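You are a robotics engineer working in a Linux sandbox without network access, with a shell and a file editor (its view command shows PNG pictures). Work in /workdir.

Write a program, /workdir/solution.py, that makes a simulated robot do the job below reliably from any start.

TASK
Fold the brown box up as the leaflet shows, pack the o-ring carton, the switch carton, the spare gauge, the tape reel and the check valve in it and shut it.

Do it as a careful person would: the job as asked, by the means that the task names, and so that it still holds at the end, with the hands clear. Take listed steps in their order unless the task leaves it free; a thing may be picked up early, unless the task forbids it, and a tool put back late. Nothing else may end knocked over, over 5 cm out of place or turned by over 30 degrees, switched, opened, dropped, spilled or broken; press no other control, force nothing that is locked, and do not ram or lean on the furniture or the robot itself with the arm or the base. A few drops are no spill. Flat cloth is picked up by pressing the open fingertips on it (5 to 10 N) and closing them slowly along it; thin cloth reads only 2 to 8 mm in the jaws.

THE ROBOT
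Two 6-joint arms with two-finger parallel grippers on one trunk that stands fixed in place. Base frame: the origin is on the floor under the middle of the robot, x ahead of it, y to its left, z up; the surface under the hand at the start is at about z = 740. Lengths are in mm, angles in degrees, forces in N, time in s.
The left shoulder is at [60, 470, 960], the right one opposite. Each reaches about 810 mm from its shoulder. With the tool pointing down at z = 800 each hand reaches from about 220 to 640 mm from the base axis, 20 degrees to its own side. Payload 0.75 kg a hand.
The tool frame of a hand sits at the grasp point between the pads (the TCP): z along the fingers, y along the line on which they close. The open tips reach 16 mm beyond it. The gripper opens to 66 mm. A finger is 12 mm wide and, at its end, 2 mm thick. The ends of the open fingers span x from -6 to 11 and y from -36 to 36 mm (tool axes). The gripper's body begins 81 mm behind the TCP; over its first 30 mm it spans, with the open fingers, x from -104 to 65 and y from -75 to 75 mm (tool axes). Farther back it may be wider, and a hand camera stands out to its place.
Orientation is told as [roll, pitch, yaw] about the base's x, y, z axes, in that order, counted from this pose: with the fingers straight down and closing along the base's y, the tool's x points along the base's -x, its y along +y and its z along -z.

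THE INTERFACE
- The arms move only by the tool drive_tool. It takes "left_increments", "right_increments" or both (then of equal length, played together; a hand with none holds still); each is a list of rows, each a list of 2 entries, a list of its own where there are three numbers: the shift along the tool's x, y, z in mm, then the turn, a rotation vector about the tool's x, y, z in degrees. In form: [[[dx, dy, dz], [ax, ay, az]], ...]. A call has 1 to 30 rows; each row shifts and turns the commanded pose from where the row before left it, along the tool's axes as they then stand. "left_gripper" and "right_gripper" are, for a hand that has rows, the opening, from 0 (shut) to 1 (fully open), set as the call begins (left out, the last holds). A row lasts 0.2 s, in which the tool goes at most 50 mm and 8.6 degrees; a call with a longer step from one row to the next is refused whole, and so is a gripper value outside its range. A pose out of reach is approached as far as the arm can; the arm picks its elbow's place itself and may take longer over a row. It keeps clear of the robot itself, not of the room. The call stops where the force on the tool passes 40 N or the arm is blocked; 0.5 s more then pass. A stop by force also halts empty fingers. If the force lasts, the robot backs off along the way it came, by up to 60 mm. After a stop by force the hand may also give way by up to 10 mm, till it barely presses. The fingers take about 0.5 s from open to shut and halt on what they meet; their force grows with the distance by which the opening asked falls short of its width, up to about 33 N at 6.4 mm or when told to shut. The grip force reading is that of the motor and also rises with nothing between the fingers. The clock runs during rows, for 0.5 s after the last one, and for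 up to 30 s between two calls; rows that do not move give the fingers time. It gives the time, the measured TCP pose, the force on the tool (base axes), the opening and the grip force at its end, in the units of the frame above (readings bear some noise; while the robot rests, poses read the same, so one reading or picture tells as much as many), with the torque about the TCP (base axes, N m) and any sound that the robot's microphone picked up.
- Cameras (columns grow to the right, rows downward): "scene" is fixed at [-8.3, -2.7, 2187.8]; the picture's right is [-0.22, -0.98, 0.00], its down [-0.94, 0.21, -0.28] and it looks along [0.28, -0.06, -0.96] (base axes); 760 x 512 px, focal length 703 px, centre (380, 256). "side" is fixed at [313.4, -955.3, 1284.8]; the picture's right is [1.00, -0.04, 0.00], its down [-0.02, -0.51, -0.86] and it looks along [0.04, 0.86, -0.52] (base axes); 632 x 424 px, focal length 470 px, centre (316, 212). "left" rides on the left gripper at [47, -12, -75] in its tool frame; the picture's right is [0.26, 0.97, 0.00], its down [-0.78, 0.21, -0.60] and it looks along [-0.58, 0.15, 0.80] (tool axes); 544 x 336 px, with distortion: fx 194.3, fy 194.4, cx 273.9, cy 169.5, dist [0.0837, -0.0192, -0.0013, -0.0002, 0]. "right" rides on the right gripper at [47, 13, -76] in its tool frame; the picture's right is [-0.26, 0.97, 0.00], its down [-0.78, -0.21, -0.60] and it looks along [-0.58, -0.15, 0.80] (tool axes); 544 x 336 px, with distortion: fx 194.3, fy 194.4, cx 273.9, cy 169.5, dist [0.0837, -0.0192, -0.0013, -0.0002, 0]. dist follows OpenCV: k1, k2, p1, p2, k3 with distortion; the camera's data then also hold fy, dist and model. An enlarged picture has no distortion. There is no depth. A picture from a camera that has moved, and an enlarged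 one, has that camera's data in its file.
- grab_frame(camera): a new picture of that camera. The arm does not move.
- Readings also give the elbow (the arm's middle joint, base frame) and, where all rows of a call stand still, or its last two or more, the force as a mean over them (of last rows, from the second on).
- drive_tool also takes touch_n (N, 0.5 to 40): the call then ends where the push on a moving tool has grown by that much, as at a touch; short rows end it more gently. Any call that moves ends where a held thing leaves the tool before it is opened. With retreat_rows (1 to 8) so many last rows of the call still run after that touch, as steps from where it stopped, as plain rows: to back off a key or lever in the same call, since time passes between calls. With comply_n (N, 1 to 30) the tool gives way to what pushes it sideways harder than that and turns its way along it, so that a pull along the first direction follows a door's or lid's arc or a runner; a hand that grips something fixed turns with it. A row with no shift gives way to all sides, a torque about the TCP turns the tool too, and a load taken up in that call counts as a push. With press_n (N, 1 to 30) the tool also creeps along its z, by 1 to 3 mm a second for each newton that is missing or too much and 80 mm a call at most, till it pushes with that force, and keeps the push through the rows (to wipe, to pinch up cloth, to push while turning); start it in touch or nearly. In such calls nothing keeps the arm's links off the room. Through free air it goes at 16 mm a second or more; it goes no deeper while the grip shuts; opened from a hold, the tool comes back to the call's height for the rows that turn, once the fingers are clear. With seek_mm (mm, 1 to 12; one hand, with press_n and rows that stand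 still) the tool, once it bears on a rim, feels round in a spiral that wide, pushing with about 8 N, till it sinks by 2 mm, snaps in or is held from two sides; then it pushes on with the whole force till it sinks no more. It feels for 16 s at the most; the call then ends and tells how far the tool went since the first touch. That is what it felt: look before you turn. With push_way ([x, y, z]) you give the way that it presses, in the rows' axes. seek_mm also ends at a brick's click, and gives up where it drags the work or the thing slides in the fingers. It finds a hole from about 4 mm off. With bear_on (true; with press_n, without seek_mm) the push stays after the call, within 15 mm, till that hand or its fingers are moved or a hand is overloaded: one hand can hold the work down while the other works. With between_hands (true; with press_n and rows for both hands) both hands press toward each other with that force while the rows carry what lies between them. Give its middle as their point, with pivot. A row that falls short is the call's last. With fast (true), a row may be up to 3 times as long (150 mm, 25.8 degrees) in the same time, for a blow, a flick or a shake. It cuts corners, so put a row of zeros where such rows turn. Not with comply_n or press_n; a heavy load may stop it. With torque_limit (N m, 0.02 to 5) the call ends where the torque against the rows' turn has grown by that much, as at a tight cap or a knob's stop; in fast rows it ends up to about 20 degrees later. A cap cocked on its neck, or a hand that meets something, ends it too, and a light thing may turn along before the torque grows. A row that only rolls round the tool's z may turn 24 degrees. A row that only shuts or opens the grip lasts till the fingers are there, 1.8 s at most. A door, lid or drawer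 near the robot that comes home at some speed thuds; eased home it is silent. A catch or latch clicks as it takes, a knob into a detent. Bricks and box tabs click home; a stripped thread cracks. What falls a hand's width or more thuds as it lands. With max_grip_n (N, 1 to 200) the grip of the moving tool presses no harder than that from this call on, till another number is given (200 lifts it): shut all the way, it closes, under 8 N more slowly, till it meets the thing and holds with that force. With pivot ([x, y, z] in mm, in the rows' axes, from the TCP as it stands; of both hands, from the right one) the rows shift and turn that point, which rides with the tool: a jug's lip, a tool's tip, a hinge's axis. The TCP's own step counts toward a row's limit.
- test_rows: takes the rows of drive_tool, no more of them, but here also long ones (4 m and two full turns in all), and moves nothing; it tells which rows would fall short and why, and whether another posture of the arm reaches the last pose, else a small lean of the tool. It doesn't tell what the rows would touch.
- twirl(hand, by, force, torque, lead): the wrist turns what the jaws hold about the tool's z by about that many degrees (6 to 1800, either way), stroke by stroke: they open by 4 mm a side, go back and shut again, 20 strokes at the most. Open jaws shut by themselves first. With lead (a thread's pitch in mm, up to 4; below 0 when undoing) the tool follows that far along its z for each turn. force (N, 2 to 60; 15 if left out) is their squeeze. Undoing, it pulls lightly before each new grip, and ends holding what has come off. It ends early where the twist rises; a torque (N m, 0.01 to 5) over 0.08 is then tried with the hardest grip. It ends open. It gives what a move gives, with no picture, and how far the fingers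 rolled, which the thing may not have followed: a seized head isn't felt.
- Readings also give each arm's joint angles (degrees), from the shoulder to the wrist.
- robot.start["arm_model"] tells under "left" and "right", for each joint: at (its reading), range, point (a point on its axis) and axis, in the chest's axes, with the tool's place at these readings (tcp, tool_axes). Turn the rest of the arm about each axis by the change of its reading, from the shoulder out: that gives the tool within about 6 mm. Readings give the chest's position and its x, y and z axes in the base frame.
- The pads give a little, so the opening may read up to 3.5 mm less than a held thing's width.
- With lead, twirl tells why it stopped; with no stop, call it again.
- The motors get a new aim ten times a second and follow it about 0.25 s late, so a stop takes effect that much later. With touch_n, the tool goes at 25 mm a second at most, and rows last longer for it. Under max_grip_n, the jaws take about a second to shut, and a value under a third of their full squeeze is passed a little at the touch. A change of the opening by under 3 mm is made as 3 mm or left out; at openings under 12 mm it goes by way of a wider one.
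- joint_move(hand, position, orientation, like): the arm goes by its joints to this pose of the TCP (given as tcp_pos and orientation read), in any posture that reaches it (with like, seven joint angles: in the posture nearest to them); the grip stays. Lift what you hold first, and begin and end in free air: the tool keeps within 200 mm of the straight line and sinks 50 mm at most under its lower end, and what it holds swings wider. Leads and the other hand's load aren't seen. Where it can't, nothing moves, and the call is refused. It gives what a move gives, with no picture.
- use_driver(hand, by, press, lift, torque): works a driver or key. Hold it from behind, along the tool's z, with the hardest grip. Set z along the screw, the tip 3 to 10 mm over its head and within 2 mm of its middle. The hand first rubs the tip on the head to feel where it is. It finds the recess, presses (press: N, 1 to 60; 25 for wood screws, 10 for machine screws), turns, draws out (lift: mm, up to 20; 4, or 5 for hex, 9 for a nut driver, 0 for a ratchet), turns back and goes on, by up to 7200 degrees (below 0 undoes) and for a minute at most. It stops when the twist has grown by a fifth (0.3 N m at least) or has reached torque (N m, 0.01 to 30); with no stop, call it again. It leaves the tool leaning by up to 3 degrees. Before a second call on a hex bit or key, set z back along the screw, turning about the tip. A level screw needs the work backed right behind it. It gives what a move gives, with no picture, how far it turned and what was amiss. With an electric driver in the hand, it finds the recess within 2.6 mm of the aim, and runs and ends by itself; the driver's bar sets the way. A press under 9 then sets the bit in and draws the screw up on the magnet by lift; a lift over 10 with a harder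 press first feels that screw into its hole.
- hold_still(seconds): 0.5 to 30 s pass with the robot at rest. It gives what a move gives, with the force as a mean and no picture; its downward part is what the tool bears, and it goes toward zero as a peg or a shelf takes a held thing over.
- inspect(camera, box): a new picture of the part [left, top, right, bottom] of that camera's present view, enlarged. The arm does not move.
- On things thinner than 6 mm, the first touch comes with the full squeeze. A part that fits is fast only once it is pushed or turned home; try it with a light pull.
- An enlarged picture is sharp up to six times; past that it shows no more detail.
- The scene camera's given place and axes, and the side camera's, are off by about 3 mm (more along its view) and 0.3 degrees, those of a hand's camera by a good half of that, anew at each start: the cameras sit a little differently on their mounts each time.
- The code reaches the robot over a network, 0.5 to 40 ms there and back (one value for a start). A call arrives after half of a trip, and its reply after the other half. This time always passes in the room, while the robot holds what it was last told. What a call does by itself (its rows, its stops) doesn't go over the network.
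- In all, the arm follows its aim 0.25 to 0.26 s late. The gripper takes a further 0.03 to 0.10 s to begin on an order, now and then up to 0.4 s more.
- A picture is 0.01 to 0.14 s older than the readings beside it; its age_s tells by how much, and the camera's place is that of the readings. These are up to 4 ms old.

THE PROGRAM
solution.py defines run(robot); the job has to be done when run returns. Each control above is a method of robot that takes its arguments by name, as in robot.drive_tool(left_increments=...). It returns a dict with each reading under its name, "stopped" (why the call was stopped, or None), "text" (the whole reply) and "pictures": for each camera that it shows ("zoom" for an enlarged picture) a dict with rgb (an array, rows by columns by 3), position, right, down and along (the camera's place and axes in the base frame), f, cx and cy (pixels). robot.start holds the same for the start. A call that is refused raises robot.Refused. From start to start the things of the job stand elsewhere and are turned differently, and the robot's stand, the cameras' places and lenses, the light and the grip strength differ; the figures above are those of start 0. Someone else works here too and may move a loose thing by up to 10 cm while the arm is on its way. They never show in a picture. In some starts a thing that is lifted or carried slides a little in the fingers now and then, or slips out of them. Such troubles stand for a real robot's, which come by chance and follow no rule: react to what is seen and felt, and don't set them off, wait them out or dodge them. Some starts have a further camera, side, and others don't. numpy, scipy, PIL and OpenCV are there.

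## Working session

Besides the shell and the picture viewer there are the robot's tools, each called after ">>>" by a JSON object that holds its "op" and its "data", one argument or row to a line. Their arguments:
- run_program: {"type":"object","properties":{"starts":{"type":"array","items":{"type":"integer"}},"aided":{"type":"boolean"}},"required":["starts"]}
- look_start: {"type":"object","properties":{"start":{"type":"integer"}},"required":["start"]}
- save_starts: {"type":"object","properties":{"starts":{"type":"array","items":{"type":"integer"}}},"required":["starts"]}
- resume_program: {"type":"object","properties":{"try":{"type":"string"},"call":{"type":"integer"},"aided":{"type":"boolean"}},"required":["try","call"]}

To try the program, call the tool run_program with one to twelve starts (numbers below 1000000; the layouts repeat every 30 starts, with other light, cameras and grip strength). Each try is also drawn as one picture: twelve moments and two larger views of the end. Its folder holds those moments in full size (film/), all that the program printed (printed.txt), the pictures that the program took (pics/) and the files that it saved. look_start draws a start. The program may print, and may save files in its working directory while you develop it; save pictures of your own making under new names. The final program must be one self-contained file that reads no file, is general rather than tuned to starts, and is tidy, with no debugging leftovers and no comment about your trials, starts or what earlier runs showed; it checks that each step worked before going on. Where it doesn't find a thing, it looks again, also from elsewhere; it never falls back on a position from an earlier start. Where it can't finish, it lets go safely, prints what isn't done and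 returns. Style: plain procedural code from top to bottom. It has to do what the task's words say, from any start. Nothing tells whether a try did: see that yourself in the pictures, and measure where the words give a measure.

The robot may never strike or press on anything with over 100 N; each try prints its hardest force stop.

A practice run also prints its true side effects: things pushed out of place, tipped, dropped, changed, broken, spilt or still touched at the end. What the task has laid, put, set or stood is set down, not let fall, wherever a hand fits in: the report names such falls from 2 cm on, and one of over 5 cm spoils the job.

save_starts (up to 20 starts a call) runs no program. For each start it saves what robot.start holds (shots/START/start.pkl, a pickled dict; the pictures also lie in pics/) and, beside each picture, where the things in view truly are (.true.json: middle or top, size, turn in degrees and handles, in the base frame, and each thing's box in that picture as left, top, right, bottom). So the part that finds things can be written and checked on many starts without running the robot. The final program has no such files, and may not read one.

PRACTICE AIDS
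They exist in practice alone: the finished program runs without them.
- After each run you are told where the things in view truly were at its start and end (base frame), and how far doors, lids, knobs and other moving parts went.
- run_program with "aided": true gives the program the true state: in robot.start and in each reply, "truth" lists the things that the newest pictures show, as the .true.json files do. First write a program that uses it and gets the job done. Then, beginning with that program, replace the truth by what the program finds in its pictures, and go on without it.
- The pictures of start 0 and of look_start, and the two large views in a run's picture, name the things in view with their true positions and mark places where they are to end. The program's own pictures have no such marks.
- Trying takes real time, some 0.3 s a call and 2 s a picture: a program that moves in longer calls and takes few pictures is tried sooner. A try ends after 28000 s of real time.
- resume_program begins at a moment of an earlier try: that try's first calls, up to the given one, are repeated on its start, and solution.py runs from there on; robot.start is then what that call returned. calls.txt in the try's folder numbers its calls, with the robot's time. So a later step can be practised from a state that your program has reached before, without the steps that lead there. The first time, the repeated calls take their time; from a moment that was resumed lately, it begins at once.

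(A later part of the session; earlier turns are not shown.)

```bash
cd /workdir; grep -v '^    r[0-9]' runs/069_start0/log.txt | cut -c1-230 | head -150
```

```text
look01 s 323 [] err [-3.9 -3.2 -0.2] 
look02 llllllrrrrrr   err [12.3  0.2  0.4] 
#### done finding the blank t=74 real 136 
== saved s0 at call 37
things ta [301 380   0][10 -2] o- [370 292 324][10 -1] sp [ 411 -495  196][13  1] sw [ 662 -232    8][12  2] ch [ 256 -365  278][12  1]
carry o-ring carton 0.3 left (0, 0, 0, 0) [430.  420.   -7.7]
  seen 0.89 [0.2 1.8] 0
gripped l d [-0.6  2.1 -1.8] rot [ 0.1  0.4 -0.2] F [ 0.2 -0.3  2.6] w 38.7 15.4 |  box [ 333.   23.  741. -176.]
over l d [-0.1 -0.2 -1.8] rot [-0.1  0.1  0. ] F [-2.1  0.5  0.4] w 38.7 15.4 | 
down l d [-2.4  0.2 -0.9] rot [-0.   0.3  0.2] F [-0.5  0.1  0.8] w 38.7 15.2 | 
things ta [301 380   0][10 -2] o- [430 420  -8][10  1] sp [ 411 -495  196][13  1] sw [ 662 -232    8][12  2] ch [ 256 -365  278][12  1]
carry check valve 1.23 right (180, -10, 0, 0) [ 520.  -440.   183.7]
  seen 0.8 [ 0.2 -2.8] -2
gripped r d [ 2.2 -0.7  0. ] rot [-0.   0.1 -0.8] F [-1.2 -0.   0.7] w 23.4 15.7 | 
over r d [-1.4 -0.8  0. ] rot [-0.2  0.5 -0.1] F [-3.7  0.1  0.3] w 23.4 15.4 | 
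down r d [0.3 0.2 2.6] rot [ 0.1 -0.4 -0.2] F [-1.1 -0.5  8. ] w 23.4 14.9 | 
things ta [301 380   0][10 -2] o- [430 420  -8][10  1] sp [ 411 -495  196][13  1] sw [ 662 -232    8][12  2] ch [ 520 -440  184][9 1]
things ta [301 380   0][10 -2] o- [430 420  -8][10  1] sp [ 411 -495  196][13  1] sw [ 662 -232    8][12  2] ch [ 520 -440  184][9 1]
drag [408.  90. 180.] {'left': ('left', 0, -110, 0, 15, 0), 'right': ('right', 0, 265, -40, 15, -90)}
   lack [-2.9 -1.3 -0. ] [ 2.  -3.1  0. ]  box [391.  84. 742. 180.]
   lack [-2.9 -1.3 -0. ] [ 2.  -3.1  0. ] 
   lack [-2.9 -1.3 -0. ] [ 2.  -3.1  0. ] 
look03 s 467 [] err [11.8  0.2  0.1] 
   cover 0.99
pinch side+ 0.0 left [0, 0, -1]
   close 0.00 0.16
look04 l 204 [-0.   0.1 -0.1  0.3  0.2 -0.2] err [10.5  1.2  0. ] 
shut l d [-2.4  1.3  0.2] rot [0.1 0.3 0.4] F [-1.5  3.6 21.3] w 54.3 9.5 |  box [ 389.   83.  741. -180.]
    slid 1.2
eased l d [ 5.3 -1.3  1.2] rot [ 0.2 -1.4  0.2] F [ 2.6 -3.3 -2.6] w 27.0 0.0 | S+=12 box [414.  90. 741. 179.]
PINCHED side+ 10(9) l d [ 1.6  0.3 -0.8] rot [ 0.  -0.3 -0. ] F [ 2.4 -3.4 -1.4] w 66.0 0.0 | S+=9 box [416.  90. 741. 179.]
look05 s 449 [] err [11.1  0.6 -0. ] 
   cover 0.99
pinch side+ 0.04 left [0, 0, 1]
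   close 0.00 0.26
look06 l 88 [-0.   0.   0.  -0.2  0.   0.1] err [10.6  0.3 -0. ] 
shut l d [-1.2  0.2  0.2] rot [-0.1  0.4  0.5] F [-0.1  1.8 20.9] w 56.4 9.5 |  box [412.  90. 741. 179.]
    slid 8.4
eased l d [ 3.4 -3.5  5.2] rot [-0.5 -1.3 -0.4] F [ 2.1 -2.  -1.9] w 44.7 0.1 | S+=28 box [435.  90. 741. 178.]
PINCHED side+ 16(27) l d [ 0.9 -0.9  0.8] rot [-0.1 -0.   0.1] F [ 2.4 -3.1 -1.2] w 65.7 0.1 |  box [434.  91. 742. 178.]
look07 s 360 [] err [11.3  0.3  0.6] S+=16(27)
   cover 0.97
things ta [301 380   0][10 -2] o- [430 420  -8][10  1] sp [ 411 -495  196][13  1] sw [ 662 -232    8][12  2] ch [ 520 -440  184][9 1]
drag [405. 110. 180.] {'left': ('left', 0, -110, 20, 15, 0), 'right': ('right', 0, 265, 0, 15, -90)}
   lack [ 1.9 -2.  -0. ] [ 5.4 -1.7  0. ]  box [395. 110. 742. 179.]
   lack [ 1.6 -1.9 -0. ] [ 5.2 -2.1  0. ] 
   lack [ 1.5 -1.8 -0. ] [ 5.2 -2.3  0. ] 
look08 s 364 [] err [11.7  0.5 -0.2] S+=16(27)
   cover 0.97
pinch side- 1.21 left [-70, 0, 1]
   close 0.00 0.13
look09 l 166 [ 0. -0. -0. -0.  0.  0.] err [11.5  0.7 -0.2] S+=16(27)
shut l d [ 0.5 -0.   0.8] rot [ 0.  -0.4 -0.2] F [ 1.9 -2.2 19.1] w 57.9 8.9 |  box [398. 111. 742. 179.]
    slid 8.1
eased l d [ 0.9 -1.1  1.3] rot [-0.3 -0.1  0.3] F [-0.1 -0.9 -1.8] w 29.1 0.0 |  box [394. 106. 742. 179.]
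PINCHED side- 0(0) l d [ 0.2 -1.9  0.8] rot [-0.1 -0.  -0.1] F [-5.5  2.8  0.2] w 66.0 0.1 | 
look10 s 369 [] err [11.3  0.4  0.7] S+=16(27)
   cover 0.97
pinch side- 1.18 left [-70, 0, 1]
   close 0.00 0.14
look11 l 171 [ 0.   0.  -0.   0.   0.   0.1] err [11.   0.9  0.8] S+=16(27)
shut l d [0.5 0.1 0.8] rot [-0.1 -0.5 -0.4] F [ 0.9 -0.5 19.2] w 57.9 8.1 |  box [396. 107. 742. 179.]
    slid -0.3
eased l d [-0.8 -0.1 -1.5] rot [ 0.2  0.4 -0.2] F [ 0.3 -0.5 -2.1] w 29.4 0.1 |  box [ 390.  101.  741. -180.]
PINCHED side- 0(0) l d [0.1 0.3 0.5] rot [ 0.   0.1 -0.4] F [-5.   2.9  0.4] w 66.0 0.1 | 
look12 s 365 [] err [11.6  0.2  0.3] S+=16(27)
   cover 0.97
pinch side- 1.07 left [-70, 0, 1]
   close 0.00 0.12
look13 l 170 [ 0.  0. -0. -0.  0.  0.] err [11.3  0.5  0.4] S+=16(27)
shut l d [0.2 1.1 0.5] rot [-0.1 -0.5 -0.6] F [ 2.3 -1.8 20.5] w 59.4 9.7 |  box [393. 102. 742. 180.]
    slid 15.0
eased l d [-2.5  2.1 -0.8] rot [-0.1  0.4 -0. ] F [-0.4 -0.3 -2.3] w 29.1 0.1 | S-=5 box [ 382.   96.  742. -179.]
PINCHED side- 0(5) l d [-0.7  1.1  0.7] rot [-0.1 -0.2  0. ] F [-4.8  3.   1. ] w 66.0 0.1 | 
look14 s 367 [] err [11.9  0.6 -0.1] S+=16(27) S-=0(5)
   cover 0.98
pinch side- 0.94 left [-70, 0, 1]
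   close 0.00 0.10
look15 l 168 [-0.   0.  -0.   0.  -0.1 -0.1] err [11.5  0.7 -0. ] S+=16(27)
shut l d [-0.3  0.7  0.5] rot [ 0.  -0.4 -0.3] F [ 0.4 -0.3 19.5] w 58.8 9.6 |  box [ 384.   97.  742. -179.]
    slid 15.0
eased l d [-1.5 -1.   1.4] rot [-0.4  0.3 -0.3] F [-0.5  0.1 -1.6] w 37.8 0.0 | S+=26 S-=21 box [362.  96. 741. 177.]
PINCHED side- 16(21) l d [-0.1 -0.1  0.9] rot [-0.2 -0.2 -0. ] F [-4.8  2.7  0.6] w 65.7 0.0 | 
look16 s 381 [] err [11.8  0.5  0.6] S+=16(26) S-=16(21)
   cover 0.98
bend side- 1.35 left [0, -14, 1] ('right', 60, 60, 20, 45, 90)
   close 0.00 0.09
look17 l 122 [-0. -0. -0.  0.  0. -0.] err [11.7  0.5  0.6] S+=16(26)
    b60 true 62 ahead 3.8 high -1.2
    b90 true 89 ahead 0.8 high -0.7
    b110 true 107 ahead -0.7 high 0.3
    b125 true 122 ahead -0.2 high 0.7
    b140 true 134 ahead -1.9 high 2.6
    b155 true 140 ahead -5.8 high 6.9
    b166 true 142 ahead -8.8 high 11.0
press -4.4 l d [ 8.7 -3.2 11. ] rot [-1.  -1.4 -0.2] F [ 3.2 -1.1 14.8] w 66.0 0.9 | FE-=-16 S-=142 BE-=-16 box [361.  96. 741. 178.]
press -11.4 l d [ 7.8 -2.6  9.2] rot [-0.3 -2.  -1.4] F [ 4.  -3.6 16.4] w 66.0 1.0 | FE-=-24 S-=145 BE-=-24
press -18.4 l d [ 6.5 -1.8  7.1] rot [ 0.3 -2.4 -2.4] F [ 4.2 -5.1 20.2] w 66.0 0.9 | FE-=-35 S-=149 BE-=-35
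press -25.4 l d [ 3.  -0.9  0.9] rot [ 1.3 -2.6 -3.7] F [ 5.3 -7.9 20.9] w 66.0 0.4 | FE-=-76 S-=160 BE-=-76
look18 s 292 [] err [11.8  0.5 -0.1] S+=16(26) FE-=0(-37) BE-=0(-37)
   cover 0.95
look19 ss 519 [] err [11.9  0.3  0. ] S+=16(26)
bend side+ 1.89 left [35, 7, -1] ('right', -60, 60, 40, 25, 0)
   close 0.01 0.22
look20 l 98 [ 0.  -0.1  0.   0.1  0.   0.1] err [12.2  0.2 -0. ] S+=22(26)
  !! left hand out of reach, approached as far as the arm can: row 8 (row 8: the arm would meet the robot's body; short by 3.0 mm and 0.0 degrees)
bend was stopped: a pose is out of reach
look21 s 363 [] err [12.   0.1 -0. ] S+=16(26)
   cover 0.97
look22 ss 616 [] err [11.7 -0.  -0.1] 
things ta [301 380   0][10 -2] o- [430 420  -8][10  1] sp [ 411 -495  196][13  1] sw [ 662 -232    8][12  2] ch [ 520 -440  184][9 1]
drag [408.  90. 180.] {'left': ('left', 0, -110, 0, 15, 0), 'right': ('right', 0, 265, -20, 15, 0)}
   lack [-1.4 -0.8 -0. ] [-2.3 -1.  -0. ] FE-=-37 S-=91 BE-=-37 box [399.  90. 742. 180.]
   lack [-1.4 -0.8 -0. ] [-2.3 -1.  -0. ] 
   lack [-1.4 -0.8 -0. ] [-2.3 -1.  -0. ] 
look23 s 374 [] err [11.2  0.3 -0. ] S+=0(26)
   cover 0.95
pinch side+ 0.0 left [0, 0, -1]
   close 0.01 0.15
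look24 l 133 [ 0.   0.1 -0.1  0.   0.   0. ] err [11.2  1.2 -0.2] S+=-21(26)
shut l d [5.  1.8 0.5] rot [-0.3 -0.3  0.5] F [ 0.5  3.2 22. ] w 38.1 8.4 | S+=45 box [393.  90. 741. 180.]
    slid 9.0
eased l d [ 1.5  0.9 -0.9] rot [ 0.2 -0.1  0.5] F [ 0.2  0.6 -2.2] w 30.9 1.7 | S+=46 box [392.  89. 742. 180.]
PINCHED side+ 0(28) l d [ 1.8 -0.  -0.9] rot [-0.  -0.3  0.1] F [ 2.1 -3.1 -1.8] w 66.0 0.1 | S+=28 box [392.  89. 741. 180.]
look25 s 364 [] err [12.1  0.3  0. ] S+=0(28)
   cover 0.95
pinch side+ 0.0 left [0, 0, -1]
   close 0.01 0.17
look26 l 126 [ 0.   0.  -0.   0.  -0.1  0.2] err [12.5  1.  -0.2] S+=-17(28)
shut l d [6.9 0.1 0.7] rot [-0.6 -0.3  0.7] F [ 2.7 -0.1 17.7] w 36.9 9.0 | S+=49 box [ 386.   90.  741. -180.]
    slid 10.5
eased l d [ 1.5 -0.1  0.2] rot [0.1 0.1 0.5] F [-0.3 -1.2 -1.7] w 30.0 2.2 | S+=48 box [385.  89. 743. 180.]
PINCHED side+ 0(28) l d [0.2 1.7 0.4] rot [ 0.1  0.2 -0. ] F [ 2.5 -3.  -1.4] w 66.0 0.0 | S+=28 box [387.  89. 741. 180.]
look27 s 365 [] err [12.   0.3 -0.1] S+=0(28)
   cover 0.95
pinch side+ 0.0 left [0, 0, -1]
   close 0.01 0.18
look28 l 132 [ 0.1  0.  -0.  -0.1  0.1  0.1] err [12.7  1.  -0.3] S+=-16(28)
shut l d [7.4 1.2 0.6] rot [-0.5 -0.5  0.8] F [ 2.2  0.6 17.1] w 36.9 8.1 | S+=47 box [383.  89. 741. 180.]
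    slid 9.6
eased l d [ 3.3 -2.1  2.1] rot [-0.5 -0.3  0.6] F [ 1.1 -0.5  0. ] w 31.2 1.9 | S+=46 box [383.  87. 744. 180.]
PINCHED side+ 0(28) l d [ 3.  -1.   1.4] rot [-0.3 -0.3  0.6] F [ 1.8 -2.7 -1.5] w 66.0 0.0 | S+=28 box [384.  87. 741. 180.]
look29 s 360 [] err [11.6  0.1 -0.2] S+=0(28)
   cover 0.95
pinch side+ 0.02 left [0, 0, -1]
   close 0.01 0.18
look30 l 117 [ 0.   0.1 -0.   0.1 -0.1  0.1] err [12.1  0.6 -0.3] S+=-13(28)
shut l d [ 7.1  0.3 -0.1] rot [-0.5 -0.3  0.8] F [ 2.4  1.  18.2] w 34.2 8.9 | S+=50 S-=90 box [380.  87. 741. 180.]
    slid 8.4
eased l d [ 1.9 -0.8  0.3] rot [ 0.1 -0.   0.3] F [ 0.7  0.2 -2.2] w 27.9 2.0 |  box [377.  85. 743. 179.]
```

```bash
cd /workdir; for d in runs/069_start* runs/066_start*; do echo -n "$d  "; grep -m1 'look02' $d/log.txt | cut -c1-100; done
```

```text
runs/069_start0  look02 llllllrrrrrr   err [12.3  0.2  0.4] 
runs/069_start1  look02 llllllrrrrrr   err [-0.7  2.5  0.4] 
runs/069_start12  look02 llllllrrrrrr   err [-0.1 -0.3  0. ] 
runs/069_start13  look02 llllllrrrrrr   err [-0.4 -1.9  0.3] 
runs/069_start15  look02 llllllrrrrrr   err [3.2 2.2 1. ] 
runs/069_start16  look02 llllllrrrrrr   err [-4.8  1.7  0.6] 
runs/069_start17  look02 llllllrrrrrr   err [ 1.6 -2.4 -0.4] 
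runs/069_start18  look02 llllllrrrrrr   err [0.7 0.9 0.4] 
runs/069_start19  look02 llllllrrrrrr   err [3.2 3.1 0.2] 
runs/069_start3  look02 llllllrrrrrr   err [-2.3 -1.7 -0.5] 
runs/069_start4  look02 llllllrrrrrr   err [ 2.7 -3.  -0.7] 
runs/069_start9  look02 llllllrrrrrr   err [-2.1 -3.  -0.8] 
runs/066_start0  look02 llllllrrrrrr   err [12.1 -0.1  0.4] 
runs/066_start10  look02 llllllrrrrrr   err [ 1.2 -4.4 -0.8] 
runs/066_start12  look02 llllllrrrrrr   err [-0.2 -1.  -0. ] 
runs/066_start14  look02 llllllrrrrrr   err [-0.   0.8  0.3] 
runs/066_start15  look02 llllllrrrrrr   err [3.2 2.2 1. ] 
runs/066_start16  look02 llllllrrrrrr   err [-5.   1.6  0.6] 
runs/066_start17  look02 llllllrrrrrr   err [ 1.8 -2.2 -0.4] 
runs/066_start2  look02 llllllrrrrrr   err [-2.3  1.4  0.7] 
runs/066_start5  look02 llllllrrrrrr   err [4.2 6.5 0.4] 
runs/066_start6  look02 llllllrrrrrr   err [ 3.8 -4.1 -0.4] 
runs/066_start7  look02 llllllrrrrrr   err [-2.7 -4.3 -0.6] 
runs/066_start8  look02 llllllrrrrrr   err [-6.2 -0.7  0.1] 
```

```bash
cd /workdir; grep -h 'out of reach,' runs/06*_start*/log.txt | cut -c1-220 | sort | uniq -c | sort -rn | head -20; echo; for d in runs/069_start*; do echo "== $d  pinches $(grep -c '^pinch' $d/log.txt) bends $(grep -c '^bend ' $d/log.txt) drags $(grep -c '^drag ' $d/log.txt) ears $(grep -c '^ear ' $d/log.txt) sq $(grep -c '^squeeze ' $d/log.txt) roll $(grep -c '^roll ' $d/log.txt) carry $(grep -c '^carry ' $d/log.txt)"; grep -E 'was stopped|While|!!' $d/log.txt | grep -v 'click' | cut -c1-170 | head -8; done
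```

```text
      5   !! left hand out of reach, approached as far as the arm can: row 4 (row 4: joint 2 at its end (1 is at the shoulder); short by 19.0 mm and 0.0 degrees)
      4   !! right hand out of reach, approached as far as the arm can: row 10 (row 10: joint 2 at its end (1 is at the shoulder); short by 5.0 mm and 0.0 degrees)
      4   !! left hand out of reach, approached as far as the arm can: row 9 (row 9: joint 2 at its end (1 is at the shoulder); short by 5.0 mm and 0.0 degrees)
      4   !! left hand out of reach, approached as far as the arm can: row 17 (row 17: joint 2 at its end (1 is at the shoulder); short by 13.0 mm and 0.0 degrees)
      3   !! left hand out of reach, approached as far as the arm can: row 7 (row 7: joint 2 at its end (1 is at the shoulder); short by 9.0 mm and 1.0 degrees)
      2   !! right hand out of reach, approached as far as the arm can: row 9 (row 9: joint 2 at its end (1 is at the shoulder); short by 5.0 mm and 0.0 degrees)
      2   !! right hand out of reach, approached as far as the arm can: row 8 (row 8: joint 2 at its end (1 is at the shoulder); short by 6.0 mm and 0.0 degrees)
      2   !! right hand out of reach, approached as far as the arm can: row 6 (row 6: joint 2 at its end (1 is at the shoulder); short by 6.0 mm and 0.0 degrees)
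      2   !! right hand out of reach, approached as far as the arm can: row 5 (row 5: joint 2 at its end (1 is at the shoulder); short by 9.0 mm and 1.0 degrees)
      2   !! right hand out of reach, approached as far as the arm can: row 25 (row 25: joint 2 at its end (1 is at the shoulder); short by 8.0 mm and 0.0 degrees)
      2   !! right hand out of reach, approached as far as the arm can: row 2 (row 2: joint 2 at its end (1 is at the shoulder); short by 18.0 mm and 1.0 degrees)
      2   !! right hand out of reach, approached as far as the arm can: row 2 (row 2: joint 2 at its end (1 is at the shoulder); short by 10.0 mm and 0.0 degrees)
      2   !! right hand out of reach, approached as far as the arm can: row 11 (row 11: joint 2 at its end (1 is at the shoulder); short by 5.0 mm and 0.0 degrees)
      2   !! left hand out of reach, approached as far as the arm can: row 8 (row 8: joint 2 at its end (1 is at the shoulder); short by 5.0 mm and 0.0 degrees)
      2   !! left hand out of reach, approached as far as the arm can: row 7 (row 7: the arm would meet the robot's body; short by 6.0 mm and 0.0 degrees)
      2   !! left hand out of reach, approached as far as the arm can: row 7 (row 7: the arm would meet the robot's body; short by 4.0 mm and 0.0 degrees)
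      2   !! left hand out of reach, approached as far as the arm can: row 7 (row 7: joint 2 at its end (1 is at the shoulder); short by 6.0 mm and 0.0 degrees)
      2   !! left hand out of reach, approached as far as the arm can: row 7 (row 7: joint 2 at its end (1 is at the shoulder); short by 5.0 mm and 0.0 degrees)
      2   !! left hand out of reach, approached as far as the arm can: row 3 (row 3: joint 2 at its end (1 is at the shoulder); short by 10.0 mm and 0.0 degrees)
      2   !! left hand out of reach, approached as far as the arm can: row 20 (row 20: joint 2 at its end (1 is at the shoulder); short by 12.0 mm and 0.0 degrees)

== runs/069_start0  pinches 20 bends 3 drags 3 ears 0 sq 0 roll 0 carry 2
  !! left hand out of reach, approached as far as the arm can: row 8 (row 8: the arm would meet the robot's body; short by 3.0 mm and 0.0 degrees)
bend was stopped: a pose is out of reach
== runs/069_start1  pinches 10 bends 5 drags 6 ears 4 sq 4 roll 1 carry 9
  !! stopped in row 1 (left hand): the force on the tool passed its limit at 40 N (the readings are from after the stop); the commanded pose is now the measured one
pinch was stopped: stopped in row 1 (left hand): the force on the tool passed its limit at 40 N (the readings are from after the stop); the commanded pose is now the meas
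  !! stopped in row 1 (left hand): the held thing left the tool; the commanded pose is now the measured one
  !! stopped in row 6 (right hand): the held thing left the tool; the commanded pose is now the measured one
  !! left hand out of reach, approached as far as the arm can: row 10 (row 10: the arm would meet the robot's body; short by 7.0 mm and 1.0 degrees)
pinch was stopped: a pose is out of reach
  !! stopped in row 4 (right hand): the held thing left the tool; the commanded pose is now the measured one
== runs/069_start12  pinches 11 bends 6 drags 7 ears 4 sq 4 roll 1 carry 7
  !! stopped in row 5 (left hand): the held thing left the tool; the commanded pose is now the measured one
  !! stopped in row 3 (right hand): the held thing left the tool; the commanded pose is now the measured one
== runs/069_start13  pinches 7 bends 5 drags 5 ears 4 sq 4 roll 1 carry 8
  !! stopped in row 3 (left hand): the held thing left the tool; the commanded pose is now the measured one
  !! stopped in row 5 (left hand): the held thing left the tool; the commanded pose is now the measured one
  !! stopped in row 3 (right hand): the held thing left the tool; the commanded pose is now the measured one
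  !! stopped in row 1 (right hand): the held thing left the tool; the commanded pose is now the measured one
== runs/069_start15  pinches 10 bends 5 drags 8 ears 4 sq 4 roll 1 carry 9
  !! stopped in row 1 (left hand): the held thing left the tool; the commanded pose is now the measured one
  !! stopped in row 4 (right hand): the held thing left the tool; the commanded pose is now the measured one
  !! stopped in row 1 (right hand): the held thing left the tool; the commanded pose is now the measured one
== runs/069_start16  pinches 10 bends 5 drags 6 ears 4 sq 4 roll 1 carry 9
  !! stopped in row 2 (left hand): the force on the tool passed its limit at 40 N (the readings are from after the stop); the commanded pose is now the measured one
pinch was stopped: stopped in row 2 (left hand): the force on the tool passed its limit at 40 N (the readings are from after the stop); the commanded pose is now the meas
  !! stopped in row 1 (left hand): the held thing left the tool; the commanded pose is now the measured one
  !! stopped in row 3 (right hand): the held thing left the tool; the commanded pose is now the measured one
== runs/069_start17  pinches 11 bends 5 drags 9 ears 4 sq 4 roll 1 carry 10
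  !! stopped in row 4 (right hand): the held thing left the tool; the commanded pose is now the measured one
  !! stopped in row 4 (left hand): the force on the tool passed its limit at 40 N (the readings are from after the stop); the commanded pose is now the measured one
drag was stopped: stopped in row 4 (left hand): the force on the tool passed its limit at 40 N (the readings are from after the stop); the commanded pose is now the measu
  !! stopped in row 4 (right hand): the held thing left the tool; the commanded pose is now the measured one
  !! left hand out of reach, approached as far as the arm can: row 29 (row 29: the arm would meet the other arm; short by 23.0 mm and 2.0 degrees)
pinch was stopped: a pose is out of reach
== runs/069_start18  pinches 7 bends 5 drags 6 ears 4 sq 4 roll 1 carry 9
  !! stopped in row 3 (left hand): the held thing left the tool; the commanded pose is now the measured one
  !! stopped in row 3 (right hand): the held thing left the tool; the commanded pose is now the measured one
  !! stopped in row 3 (right hand): the held thing left the tool; the commanded pose is now the measured one
== runs/069_start19  pinches 11 bends 7 drags 7 ears 4 sq 4 roll 1 carry 8
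  !! right hand out of reach, approached as far as the arm can: row 6 (row 6: the arm would meet the robot's body; short by 4.0 mm and 0.0 degrees)
bend was stopped: a pose is out of reach
  !! left hand out of reach, approached as far as the arm can: row 2 (row 2: the arm would meet the robot's body; short by 3.0 mm and 0.0 degrees)
pinch was stopped: a pose is out of reach
  !! stopped in row 3 (right hand): the held thing left the tool; the commanded pose is now the measured one
  !! stopped in row 4 (right hand): the held thing left the tool; the commanded pose is now the measured one
== runs/069_start3  pinches 9 bends 5 drags 8 ears 4 sq 4 roll 1 carry 8
  !! stopped in row 2 (left hand): the force on the tool passed its limit at 40 N (the readings are from after the stop); the commanded pose is now the measured one
pinch was stopped: stopped in row 2 (left hand): the force on the tool passed its limit at 40 N (the readings are from after the stop); the commanded pose is now the meas
  !! stopped in row 3 (right hand): the held thing left the tool; the commanded pose is now the measured one
  !! stopped in row 1 (right hand): the held thing left the tool; the commanded pose is now the measured one
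== runs/069_start4  pinches 9 bends 5 drags 7 ears 4 sq 4 roll 1 carry 8
  !! stopped in row 2 (right hand): the force on the tool passed its limit at 40 N (the readings are from after the stop); the commanded pose is now the measured one
pinch was stopped: stopped in row 2 (right hand): the force on the tool passed its limit at 40 N (the readings are from after the stop); the commanded pose is now the mea
  !! stopped in row 4 (left hand): the held thing left the tool; the commanded pose is now the measured one
== runs/069_start9  pinches 8 bends 5 drags 7 ears 4 sq 4 roll 1 carry 9
  !! stopped in row 1 (left hand): the held thing left the tool; the commanded pose is now the measured one
  !! stopped in row 3 (right hand): the held thing left the tool; the commanded pose is now the measured one
  !! stopped in row 1 (right hand): the held thing left the tool; the commanded pose is now the measured one
```

```bash
cd /workdir; grep -h -E '^(shut [lr]|PINCHED)' runs/069_start*/log.txt runs/066_start*/log.txt | awk '/^shut/{for(i=1;i<=NF;i++) if($i=="w"){w=$(i+1); g=$(i+2)}} /^PINCHED/{print $2, w, g, $3}' | sort -k1,1 -k2,2n | awk '{printf "%s%s/%s ", ($1!=p? "\n" $1 ": ":""), $2, $4; p=$1}'
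```

```text
flap: 44.6/18(16) 45.4/17(16) 45.9/16(18) 46.0/17(18) 46.3/17(17) 46.9/16(15) 47.2/18(17) 47.5/18(20) 48.1/16(20) 48.2/16(20) 48.3/16(20) 48.7/18(22) 48.8/17(21) 48.8/18(22) 49.0/17(21) 49.7/18(23) 50.4/18(24) 51.4/18(22) 
inner: 44.8/11(11) 44.8/6(5) 46.9/11(15) 47.2/11(17) 48.8/11(15) 50.6/11(16) 50.6/11(16) 50.9/11(11) 50.9/11(12) 51.0/11(13) 51.0/11(16) 51.4/11(17) 51.8/11(11) 52.1/11(18) 52.4/11(19) 52.5/11(11) 52.7/11(12) 53.0/11(13) 53.9/11(15) 54.0/11(17) 54.1/11(14) 54.3/11(11) 54.8/11(14) 55.5/11(12) 
side+: 26.7/0(31) 26.7/0(32) 28.5/0(31) 32.4/0(31) 32.4/0(31) 32.7/0(28) 34.2/0(31) 34.2/0(28) 36.0/0(31) 36.0/0(28) 36.9/0(28) 36.9/0(28) 38.1/0(28) 48.3/0(31) 51.0/14(13) 51.2/17(14) 53.8/18(25) 53.8/17(24) 54.3/10(9) 54.5/18(42) 54.6/0(2) 54.8/0(0) 54.8/18(32) 55.2/16(20) 55.2/16(31) 55.4/18(24) 55.4/17(21) 55.5/0(0) 55.5/18(16) 55.8/18(21) 55.8/0(3) 55.9/17(14) 56.1/18(16) 56.1/0(0) 56.1/18(15) 56.4/16(27) 56.5/18(24) 56.7/0(0) 56.8/17(14) 56.9/0(3) 57.0/13(17) 57.1/3(4) 57.1/17(22) 57.1/16(11) 57.2/0(2) 57.4/0(0) 58.3/6(8) 58.4/18(16) 58.6/4(5) 58.8/0(0) 59.0/17(14) 59.2/18(18) 59.2/13(14) 59.3/16(24) 59.4/18(18) 59.8/0(6) 60.8/10(16) 
side-: 49.2/17(15) 49.6/1(3) 49.8/18(21) 50.0/16(15) 50.4/18(14) 50.4/1(0) 50.6/4(4) 50.7/18(24) 52.5/18(17) 52.6/18(15) 53.0/18(22) 53.3/4(5) 53.7/4(5) 53.8/16(16) 54.1/4(5) 54.1/4(5) 54.3/4(5) 54.5/16(22) 55.0/17(24) 55.1/16(25) 55.4/17(24) 55.5/16(22) 55.8/0(0) 55.8/4(3) 55.8/18(24) 56.1/16(23) 56.1/0(0) 56.1/0(0) 56.3/16(23) 56.4/10(10) 56.4/17(14) 56.4/0(4) 56.5/0(0) 56.7/16(10) 57.2/0(0) 57.3/0(0) 57.3/0(0) 57.4/0(0) 57.4/3(4) 57.5/0(1) 57.6/0(0) 57.6/0(0) 57.6/0(0) 57.7/4(6) 57.8/0(0) 57.8/0(4) 57.9/0(0) 57.9/0(0) 58.1/0(0) 58.2/0(0) 58.3/17(14) 58.5/17(17) 58.6/1(6) 58.8/0(0) 58.8/16(21) 58.9/6(6) 59.0/18(16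) 59.2/3(6) 59.4/0(0) 59.4/0(5) 
wing+: 43.1/18(15) 44.6/18(15) 45.0/18(21) 46.0/18(16) 46.5/16(17) 46.8/17(15) 47.2/18(16) 47.8/17(15) 48.0/18(16) 48.2/17(16) 48.4/18(17) 48.5/17(15) 48.7/14(11) 48.8/18(17) 49.0/17(15) 49.0/17(14) 49.0/17(15) 49.2/17(15) 49.6/18(16) 50.2/17(16) 50.8/16(15) 
wing-: 45.1/18(34) 45.1/17(18) 45.3/13(13) 45.6/16(33) 46.8/13(16) 47.4/18(17) 48.2/10(11) 48.4/18(18) 48.4/4(5) 48.4/14(12) 48.5/18(17) 48.6/17(18) 49.3/10(14) 49.3/17(18) 49.4/16(14) 49.6/16(24) 49.6/14(13) 49.8/17(33) 50.0/16(17) 50.0/16(14) 50.1/16(15) 50.2/16(13) 50.3/16(16) 51.5/16(14) 51.7/18(17) 
```

```bash
cd /workdir; for s in 1 17 19; do echo "=== $s"; grep -v '^things' runs/069_start$s/log.txt | grep -B5 -A7 'out of reach,' | cut -c1-200; done
```

```text
=== 1
    r37 ph38.3 th41.9 w-2.0 P15 [-1.4 -0.7  1.4] [-12.   2.  26.]
    r42 ph42.3 th45.9 w-2.3 P14 [-0.3 -0.7  1.4] [-10.   2.  23.]
    slid 3.1
guard 2.03 ('left', 84, 151, 40, 45, 0)
  !! stopped in row 6 (right hand): the held thing left the tool; the commanded pose is now the measured one
  !! left hand out of reach, approached as far as the arm can: row 10 (row 10: the arm would meet the robot's body; short by 7.0 mm and 1.0 degrees)
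pinch was stopped: a pose is out of reach
look51 s 227 [] err [-0.5  2.8  0.2] 
   cover 1.00
drag [405. 110. 180.] {'left': ('left', 0, -30, 40, 15, -90), 'right': ('right', 0, 265, 0, 15, -90)}
   lack [ 4.  -1.4 -0. ] [ 4.   0.1 -0. ] W+=14 box [410. 107. 741. 179.]
   lack [ 3.8 -1.6  0. ] [ 3.8 -0.   0. ] 
   lack [ 3.6 -1.5  0. ] [3.8 0.1 0. ] 
=== 17
    r31 ph31.6 th36.4 w-0.9 P15 [ 0.6 -1.1 -1. ] [ -0. -12.  29.]
    r37 ph37.7 th41.6 w-2.3 P12 [ 0.7 -1.1 -1.5] [  2. -10.  24.]
    r42 ph42.3 th46.1 w-2.5 P13 [ 0.3 -0.5 -1.4] [ 3. -9. 24.]
    slid 0.8
guard 16.03 ('left', 84, 151, 0, 35, -90)
  !! left hand out of reach, approached as far as the arm can: row 29 (row 29: the arm would meet the other arm; short by 23.0 mm and 2.0 degrees)
pinch was stopped: a pose is out of reach
look69 s 152 [] err [ 0.5 -1.9  0.3] inner=90(86) flap=17(24)
   cover 0.99
bend flap 12.84 right [0, 7, 1] ('left', 60, 155, 20, 35, -90)
   close 0.00 0.01
look70 r 57 [ 0.   0.1 -0.1 -0.1 -0.1  0.1] err [ 0.2 -2.5  0.2] inner=90(86)
    b60 true 62 ahead 5.4 high 1.0
=== 19
   cover 0.97
look15 ss 543 [] err [1.7 2.2 0.8] 
bend side+ 1.43 right [0, -28, -1] ('left', -60, -60, -40, 45, 90)
   close 0.00 0.01
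look16 r 97 [-0.  -0.1 -0.  -0.2  0.1 -0.1] err [1.5 2.5 0.7] 
  !! right hand out of reach, approached as far as the arm can: row 6 (row 6: the arm would meet the robot's body; short by 4.0 mm and 0.0 degrees)
bend was stopped: a pose is out of reach
look17 s 425 [] err [2.1 3.  0.7] 
   cover 0.99
look18 ss 587 [] err [2.3 2.9 0.7] 
pinch side+ 1.25 left [35, 4, -1]
   close 0.00 0.07
look19 l 127 [-0.   0.   0.   0.   0.2  0.1] err [2.3 3.  0.6] S+=-3(15)
  !! left hand out of reach, approached as far as the arm can: row 2 (row 2: the arm would meet the robot's body; short by 3.0 mm and 0.0 degrees)
pinch was stopped: a pose is out of reach
look20 s 356 [] err [2.4 3.1 0.7] S+=0(15)
   cover 0.98
drag [408.  90. 180.] {'left': ('left', 0, -110, 20, 15, 0), 'right': ('right', 0, 265, -20, 15, 0)}
   lack [-1.2  0.4 -0. ] [-1.6 -1.2 -0. ] BE-=-38 FE-=-38 S-=91 box [407.  89. 742. 179.]
   lack [-1.2  0.4 -0. ] [-1.6 -1.2 -0. ] 
   lack [-1.2  0.4 -0. ] [-1.6 -1.2 -0. ] 
```

```bash
cd /workdir; for s in 3 16; do echo "=== $s"; sed -n '/done packing/,$p' runs/069_start$s/log.txt | cut -c1-190 | grep -v -E '^(rim|grip|up|under|   close|== saved)' | head -62; done
```

```text
=== 3
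#### done packing t=1876 real 3801 S+=91 FE+=90 front=90 rim=94 BE+=91 W+=98 inner=85 flap=71 FE-=90 S-=91 W-=91 BE-=93
lid 0.05 [0, 50, 0] [0, 57, 0]
look74 l 56 [-0.   0.   0.1  0.  -0.   0.1] err [-1.9 -0.7 -0.4] rim=90(94) inner=90(85)
lift 0.95 right [0, 0, 14, 1]
look75 r 21 [-0.   0.1  0.1  0.1 -0.1  0.4] err [-1.8 -1.4 -0.2] rim=90(94) inner=90(85)
push r d [-0.7 -0.5 -1.4] rot [-0.1  0.4 -0.1] F [-0.1 -1.6 -2.7] w 0.0 25.7 | lid=10 box [ 382.   40.  742. -180.]
push r d [-1.6  0.  -1.3] rot [-0.1  0.1  0.3] F [-2.5 -3.1  0.3] w 0.0 25.6 | 
push r d [1.  0.6 2.3] rot [ 0.1 -0.3 -0.2] F [-1.6 -3.7  4.1] w 0.0 25.5 | lid=34 back=90 box [ 382.   40.  741. -180.]
push r d [ 1.  -2.6 -1. ] rot [-0.4 -0.6  0.3] F [-2.4 -4.9  2.7] w 0.0 25.8 | lid=55
near l d [0.4 0.2 0.6] rot [-0.1  0.1  0.1] F [-2.7  1.8  0.5] w 0.0 0.1 | BE+=92
left r d [ 0.9 -1.9 -0.1] rot [-0.1 -0.2 -0. ] F [ 2.3  2.2 -0.3] w 0.0 25.8 | 
pressed r d [ 0.8 -3.9  2.3] rot [-1.3 -2.2  2. ] F [-1.1  1.1 17.4] w 0.0 25.4 | lid=91 back=88 BE-=91 box [ 382.   41.  741. -180.]
end r d [-1.3 -0.4 -0.6] rot [-0.1  0.1  0.3] F [ 0.5 -1.3 -2. ] w 0.0 26.0 | BE+=90 lid=58 back=81 flap=34 box [ 382.   42.  741. -180.]
   hidden 0.48
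   hidden 0.48
look76 ls 182 [-0.  -0.   0.1 -0.1  0.  -0.1] err [-3.  -0.4 -0.1] BE+=94(90) rim=90(95) inner=90(84) back=49(81) lid=54(58)
lid 0.0 [0, 50, 0] [0, 57, 0]
look77 l 58 [-0.  -0.1  0.  -0.1  0.  -0. ] err [-2.8 -0.8 -0.1] BE+=94(90) rim=90(95) inner=90(84) back=51(81) lid=54(58) flap=25(34)
push r d [ 0.4  0.6 -0.6] rot [-0.  -0.2  0. ] F [-0.6 -1.1 -2.4] w 0.0 25.5 | 
push r d [-0.  -1.1 -1.7] rot [-0.3 -0.  -0. ] F [-2.6 -3.7  1.2] w 0.0 26.1 | lid=56 back=88 box [ 381.   43.  741. -180.]
push r d [-1.2  0.1 -1.7] rot [-0.1 -0.3  0.6] F [-2.4 -3.3  0.7] w 0.0 26.4 | lid=62 back=84
push r d [-1.1 -0.4 -1.9] rot [-0.3 -0.4  0.4] F [-2.3 -3.6  1.3] w 0.0 25.7 | lid=66
near l d [ 0.2  0.1 -0.2] rot [-0.1 -0.3 -0.1] F [ 2.3 -1.3 -1.6] w 0.0 6.3 | BE-=90
tucked l d [3.8 3.9 0.3] rot [-0.2  0.4  1.1] F [-2.1  9.4  1.5] w 0.0 6.7 | lid=72 flap=88 box [384.  30. 741. 179.]
 r d [-3.6 -0.1 -5.5] rot [-0.7 -0.6  1.1] F [-0.9 -5.1  4. ] w 0.0 26.1 | 
in l d [-3.7 -7.1  2.7] rot [-0.8  0.1  0. ] F [ 2.  -1.5 -2.5] w 0.0 6.1 | W+=97 lid=86 back=89 flap=48 box [382.  18. 741. 180.]
left r d [-3.1  0.5 -2.5] rot [-0.1 -0.5  0.7] F [-2.1 -2.5  2.2] w 0.0 25.9 | W-=90
pressed r d [-2.6 -0.1  2.1] rot [-1.  -1.7  2.3] F [-2.   1.7 17.6] w 0.0 25.2 | lid=91 flap=-4
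end r d [-2.8  1.4 -1. ] rot [ 0.2 -0.1  0.3] F [ 1.2  0.  -2.7] w 0.0 25.7 | lid=64 flap=21 box [383.  18. 741. 180.]
   hidden 0.49
   hidden 0.48
look78 ls 155 [-0.  -0.   0.   0.1 -0.   0. ] err [-3.4 -0.8 -0.2] BE+=94(89) BE-=94(90) rim=90(94) inner=90(85) back=51(88) lid=55(64)
lid 0.0 [0, 50, 0] [0, 57, 0]
look79 l 50 [ 0.   0.   0.  -0.1  0.  -0.1] err [-3.3 -0.9 -0.3] BE+=94(89) BE-=94(90) rim=90(94) inner=90(85) back=51(88) flap=25(21)
push r d [-1.7  1.2 -0.7] rot [0.  0.1 0.1] F [-0.4 -0.4 -2.3] w 0.0 26.3 | 
push r d [-0.8 -0.4 -1.6] rot [-0.2 -0.3  0.2] F [-2.9 -3.8  1.6] w 0.0 26.0 | lid=60 back=87
push r d [-2.9 -0.  -2. ] rot [-0.5 -0.1  0.4] F [ 0.5 -0.6 -1.9] w 0.0 26.2 | lid=64 back=84
push r d [-3.5  1.  -1.4] rot [-0.4 -0.1  0.6] F [-2.7 -2.9  1.7] w 0.0 26.1 | lid=66
near l d [ 0.2  1.3 -1.9] rot [0.3 0.1 0.3] F [ 0.6 -0.5  0.9] w 0.0 10.7 | lid=66
tucked l d [-5.8 -6.7  3.7] rot [-0.9  0.8  0. ] F [-2.4  3.1  2. ] w 0.0 10.3 | lid=77 back=86 flap=29 box [ 382.    2.  741. -180.]
 r d [-6.8  1.3 -4.5] rot [-0.5 -0.2  1.1] F [-0.5 -1.   0.9] w 0.0 25.8 | 
in l d [-4.8 -7.7  3.7] rot [-0.8  0.2 -0.4] F [ 2.6 -2.  -1.8] w 0.0 9.7 | lid=88 back=89 box [ 382.    1.  741. -180.]
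left r d [-3. -0. -3.] rot [-0.4 -0.1  0.6] F [-2.3 -3.7  1.8] w 0.0 25.7 | lid=86
pressed r d [-3.7 -0.1  1.9] rot [-0.9 -1.8  2.3] F [-1.7  1.7 17.4] w 0.0 25.3 | lid=90 flap=-4
end r d [-4.5  2.   0.3] rot [ 0.1 -0.1  0.7] F [-0.4 -0.6 -2.2] w 0.0 25.7 | lid=63 flap=20
   hidden 0.49
   hidden 0.49
look80 ls 167 [0.  0.  0.  0.1 0.1 0.1] err [-3.3 -0.9 -0.2] BE+=94(90) BE-=94(90) rim=90(95) inner=90(85) back=50(90) lid=56(63)
lid 0.0 [0, 50, 0] [0, 57, 0]
look81 l 58 [-0.  -0.   0.  -0.1  0.1 -0.1] err [-3.2 -1.2 -0.1] BE+=94(90) BE-=94(90) rim=90(95) inner=90(85) back=51(90) flap=25(20)
push r d [-0.7  0.7 -0.5] rot [-0.1  0.  -0.1] F [-0.8 -0.6 -2.5] w 0.0 26.1 | 
push r d [-0.8 -0.7 -2.1] rot [-0.2  0.1  0. ] F [-2.4 -3.6  1.8] w 0.0 26.5 | lid=61 back=88
push r d [-2.4  0.5 -1.6] rot [-0.3 -0.   0.6] F [-0.3 -1.  -1.7] w 0.0 26.3 | lid=64 back=84
push r d [-2.7  1.  -1.9] rot [-0.5 -0.2  0.5] F [-2.  -2.5  2.6] w 0.0 25.1 | lid=67 box [ 382.    2.  741. -180.]
near l d [ 0.3  0.1 -0.6] rot [ 0.1 -0.3 -0. ] F [-2.6  2.3  0.7] w 0.0 5.8 | 
tucked l d [-4.6 -7.   3.5] rot [-0.5  0.1 -0.3] F [-2.6  3.6  2. ] w 0.0 6.3 | lid=77 back=86 flap=27 box [ 382.  -16.  741. -180.]
 r d [-7.8  2.8 -5.3] rot [-0.5 -0.1  1.1] F [-0.5 -0.6  1. ] w 0.0 25.6 | 
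in l d [-4.9 -8.4  2.7] rot [-0.9  0.1 -0.6] F [ 2.6 -2.2 -1.6] w 0.0 5.9 | lid=88 back=89 box [ 382.  -17.  741. -180.]
left r d [-2.3 -0.4 -3.6] rot [-0.7 -0.3  0.5] F [-2.6 -3.2  1.4] w 0.0 25.6 | lid=87
pressed r d [-2.2 -0.1  2. ] rot [-1.2 -1.8  2.2] F [-1.7  2.  19.1] w 0.0 25.6 | lid=90 flap=-4 box [ 383.  -17.  741. -180.]
end r d [-3.   1.1 -1.4] rot [-0.1 -0.1  0.4] F [ 0.2 -0.1 -2. ] w 0.0 25.9 | lid=63 flap=18
   hidden 0.50
=== 16
#### done packing t=1896 real 3688 FE+=90 front=90 rim=90 inner=90 S+=90 flap=70 W+=98 FE-=90 S-=90 BE+=94 BE-=94 W-=91
lid 0.03 [0, 50, 0] [0, 57, 0]
look75 l 51 [ 0.   0.   0.1 -0.1  0.1  0.1] err [-4.3  0.9  0.6] 
lift 0.76 right [0, 0, 14, 1]
look76 r 15 [-0.1  0.1  0.1 -0.2 -0.1  0.2] err [-4.3  1.7  0.7] 
push r d [ 1.4 -0.6 -0.7] rot [ 0.1 -0.1 -0. ] F [ 0.1 -1.5 -2.7] w 0.0 10.1 | lid=10 box [ 376.   32.  742. -179.]
push r d [0.3 0.  0.3] rot [-0.2 -0.  -0.1] F [-2.4 -3.3  0.3] w 0.0 10.4 | 
push r d [1.4 0.1 2.6] rot [ 0.2 -0.2 -0.1] F [-1.7 -3.5  3.4] w 0.0 10.0 | lid=35 back=91 box [ 376.   32.  741. -179.]
push r d [ 1.5 -2.9 -1. ] rot [-0.3 -0.4  0.1] F [-2.2 -4.4  2.6] w 0.0 10.4 | lid=56
near l d [ 0.9 -0.4  2.3] rot [-0.2 -0.1  0.3] F [ 2.  -1.1 -1.9] w 0.0 0.0 | 
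left r d [ 1.7 -1.4 -0. ] rot [-0.3 -0.3 -0. ] F [ 1.2  0.3 -0.4] w 0.0 10.7 | 
pressed r d [ 2.2 -2.1  4.1] rot [-0.9 -2.3  1.9] F [-1.6  0.3 19.9] w 0.0 10.7 | lid=89 back=89 box [ 377.   33.  741. -179.]
end r d [-0.5 -1.8 -1.3] rot [-0.2 -0.3  0.1] F [ 0.7 -0.4 -3. ] w 0.0 9.8 | flap=42 lid=58 back=81 BE+=90 BE-=91 box [ 377.   34.  741. -179.]
   hidden 0.47
   hidden 0.47
look77 ls 120 [-0.1 -0.   0.1  0.  -0.2  0. ] err [-5.6  3.7  0.6] BE+=94(90) rim=90(95) inner=90(84) back=53(81) lid=44(58) flap=25(42)
lid 0.0 [0, 50, 0] [0, 57, 0]
look78 l 47 [-0.  -0.1  0.1 -0.1  0.1 -0.2] err [-5.2  2.7  0.6] BE+=94(89) rim=90(95) inner=90(84) back=50(81) lid=42(58) flap=25(42)
push r d [ 0.1  2.3 -0.3] rot [ 0.1 -0.1  0.2] F [-0.6 -0.7 -2. ] w 0.0 9.9 |  box [ 376.   35.  741. -179.]
push r d [-0.3  0.8 -0.6] rot [-0.3 -0.2  0.3] F [-2.6 -3.6  1.4] w 0.0 10.4 | lid=56 back=86
push r d [-1.8  1.8 -1.3] rot [-0.5 -0.1  0.4] F [ 0.  -1.2 -2.4] w 0.0 10.7 | lid=58 back=81
push r d [-1.7  0.7 -1.1] rot [-0.4 -0.2  0.5] F [-1.9 -2.8  2. ] w 0.0 9.9 | lid=68 back=84
near l d [-0.1  0.1  0.4] rot [ 0.4 -0.2 -0.2] F [-2.4  1.7  0.7] w 0.0 6.6 | W-=90
tucked l d [ 5.1  3.3 -0.1] rot [-0.1  0.4  1.2] F [-1.8  8.6  1.8] w 0.0 5.9 | flap=88 lid=73 box [381.  24. 741. 179.]
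 r d [-2.6 -0.5 -4.5] rot [-0.8 -0.3  0.6] F [-0.3 -4.7  4.1] w 0.0 10.1 | 
in l d [-3.5 -7.8  4.5] rot [-0.9 -0.3 -1. ] F [ 1.8 -0.9 -1. ] w 0.0 6.2 | flap=52 W+=97 lid=85 back=89 box [ 378.   12.  741. -179.]
left r d [-1.4  1.8 -1.3] rot [-0.3 -0.4  0.7] F [-1.4 -1.9  2.2] w 0.0 10.5 | 
pressed r d [-1.   0.5  3.2] rot [-1.  -2.2  2.1] F [-2.4  1.5 19. ] w 0.0 11.1 | flap=-5 lid=91 back=88
end r d [-2.1  1.5 -0.6] rot [-0.3 -0.2  0.2] F [-0.4  0.2 -2.1] w 0.0 10.3 | flap=20 lid=64 box [ 378.   13.  741. -179.]
   hidden 0.47
   hidden 0.48
look79 ls 114 [-0.  -0.   0.   0.2  0.1  0.2] err [-6.   3.5  1. ] BE+=94(89) BE-=94(90) rim=90(95) inner=90(84) back=52(88) lid=54(64)
lid 0.0 [0, 50, 0] [0, 57, 0]
look80 l 39 [ 0.  -0.  -0.  -0.1 -0.  -0.2] err [-5.9  3.5  1. ] BE+=94(89) BE-=94(90) rim=90(95) inner=90(84) back=51(88) flap=25(21)
push r d [ 1.2  0.3 -0.6] rot [-0.4 -0.2 -0.1] F [-0.2 -0.7 -2. ] w 0.0 10.6 | 
push r d [ 0.8 -1.2 -1. ] rot [-0.3 -0.2 -0.1] F [-2.2 -3.2  1.4] w 0.0 10.3 | lid=60 back=88
push r d [-0.8  0.4 -2.1] rot [-0.4 -0.2  0.3] F [-0.1 -1.1 -1.6] w 0.0 10.5 | lid=65 back=84
push r d [-1.2  0.2  0. ] rot [ 0.  -0.1  0.3] F [-1.5 -2.4  2.1] w 0.0 10.2 | lid=67
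near l d [ 0.6  0.9 -0.1] rot [-0.2 -0.2  0.1] F [ 3.  -1.6 -1.2] w 0.0 2.8 | 
tucked l d [-4.1 -7.5  5.8] rot [-0.9 -0.1 -0.4] F [-2.7  3.6  1.7] w 0.0 3.3 | flap=28 lid=77 back=86 box [ 378.   -2.  741. -179.]
 r d [-6.8  1.8 -4.5] rot [-0.7 -0.3  1. ] F [ 0.1 -0.   1.3] w 0.0 10.4 | 
in l d [-2.5 -7.4  3.8] rot [-1.  -0.2 -0.4] F [ 2.1 -2.  -1.3] w 0.0 2.8 | lid=88 back=89 box [ 378.   -4.  741. -179.]
left r d [-1.8  0.6 -3. ] rot [-0.3 -0.3  0.5] F [-2.1 -2.9  1.6] w 0.0 10.1 | lid=86
pressed r d [-2.1  0.2  3.2] rot [-1.  -2.   2.1] F [-1.6  2.5 19.1] w 0.0 11.0 | flap=-4 lid=90
end r d [-3.8  1.   0.7] rot [-0.1 -0.1  0.4] F [-0.5  0.2 -3. ] w 0.0 9.8 | flap=19 lid=63
   hidden 0.47
   hidden 0.47
look81 ls 123 [-0.  -0.   0.  -0.  -0.1  0. ] err [-5.8  4.5  0.3] BE+=94(90) BE-=94(90) rim=90(95) inner=90(84) back=51(90) lid=56(63)
lid 0.0 [0, 50, 0] [0, 57, 0]
look82 l 48 [-0.  -0.1  0.1 -0.1  0.1  0. ] err [-5.4  3.7  0.3] BE+=94(90) BE-=94(90) rim=90(95) inner=90(84) back=51(90) flap=25(19)
push r d [ 1.5  0.8 -0.3] rot [-0.2 -0.5 -0. ] F [-0.6 -1.  -2. ] w 0.0 10.7 | back=53
push r d [ 0.9 -1.3 -1.1] rot [-0.1 -0.1 -0. ] F [-2.2 -3.2  1.6] w 0.0 10.4 | lid=62 back=88
push r d [-1.6  0.5 -1.6] rot [-0.4 -0.1  0.4] F [ 0.1 -0.9 -1.9] w 0.0 10.7 | lid=66 back=84
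push r d [-1.7  1.3 -0.7] rot [-0.  -0.3  0.5] F [-1.8 -2.3  1.9] w 0.0 10.6 | lid=68
near l d [-0.4  0.5 -0.7] rot [-0.   0.   0.2] F [ 3.  -1.8 -1.8] w 0.0 4.7 | 
tucked l d [-5.4 -6.8  4.4] rot [-0.7  0.5 -0.2] F [-2.2  3.6  1.9] w 0.0 5.3 | flap=25 lid=77 back=86 box [ 379.  -19.  741. -179.]
 r d [-6.4  3.1 -3.8] rot [-0.6 -0.4  1. ] F [0.5 0.1 1.1] w 0.0 10.6 | 
in l d [-5.5 -7.5  3.9] rot [-0.9  0.1 -0.6] F [ 2.2 -2.1 -2. ] w 0.0 4.0 | lid=88 back=89 box [ 379.  -20.  741. -179.]
left r d [-0.7  0.2 -2.5] rot [-0.3 -0.2  0.4] F [-1.6 -2.7  1.1] w 0.0 9.9 | lid=87 BE+=90
pressed r d [-1.3  0.6  3.1] rot [-0.9 -1.8  2.1] F [-3.   0.8 20.1] w 0.0 10.4 | flap=-4 lid=89 back=90
end r d [-0.5  1.3 -1.3] rot [-0.3 -0.1 -0.2] F [ 0.7 -0.5 -2.1] w 0.0 10.8 | flap=18 lid=64 box [ 379.  -19.  741. -179.]
   hidden 0.48
```

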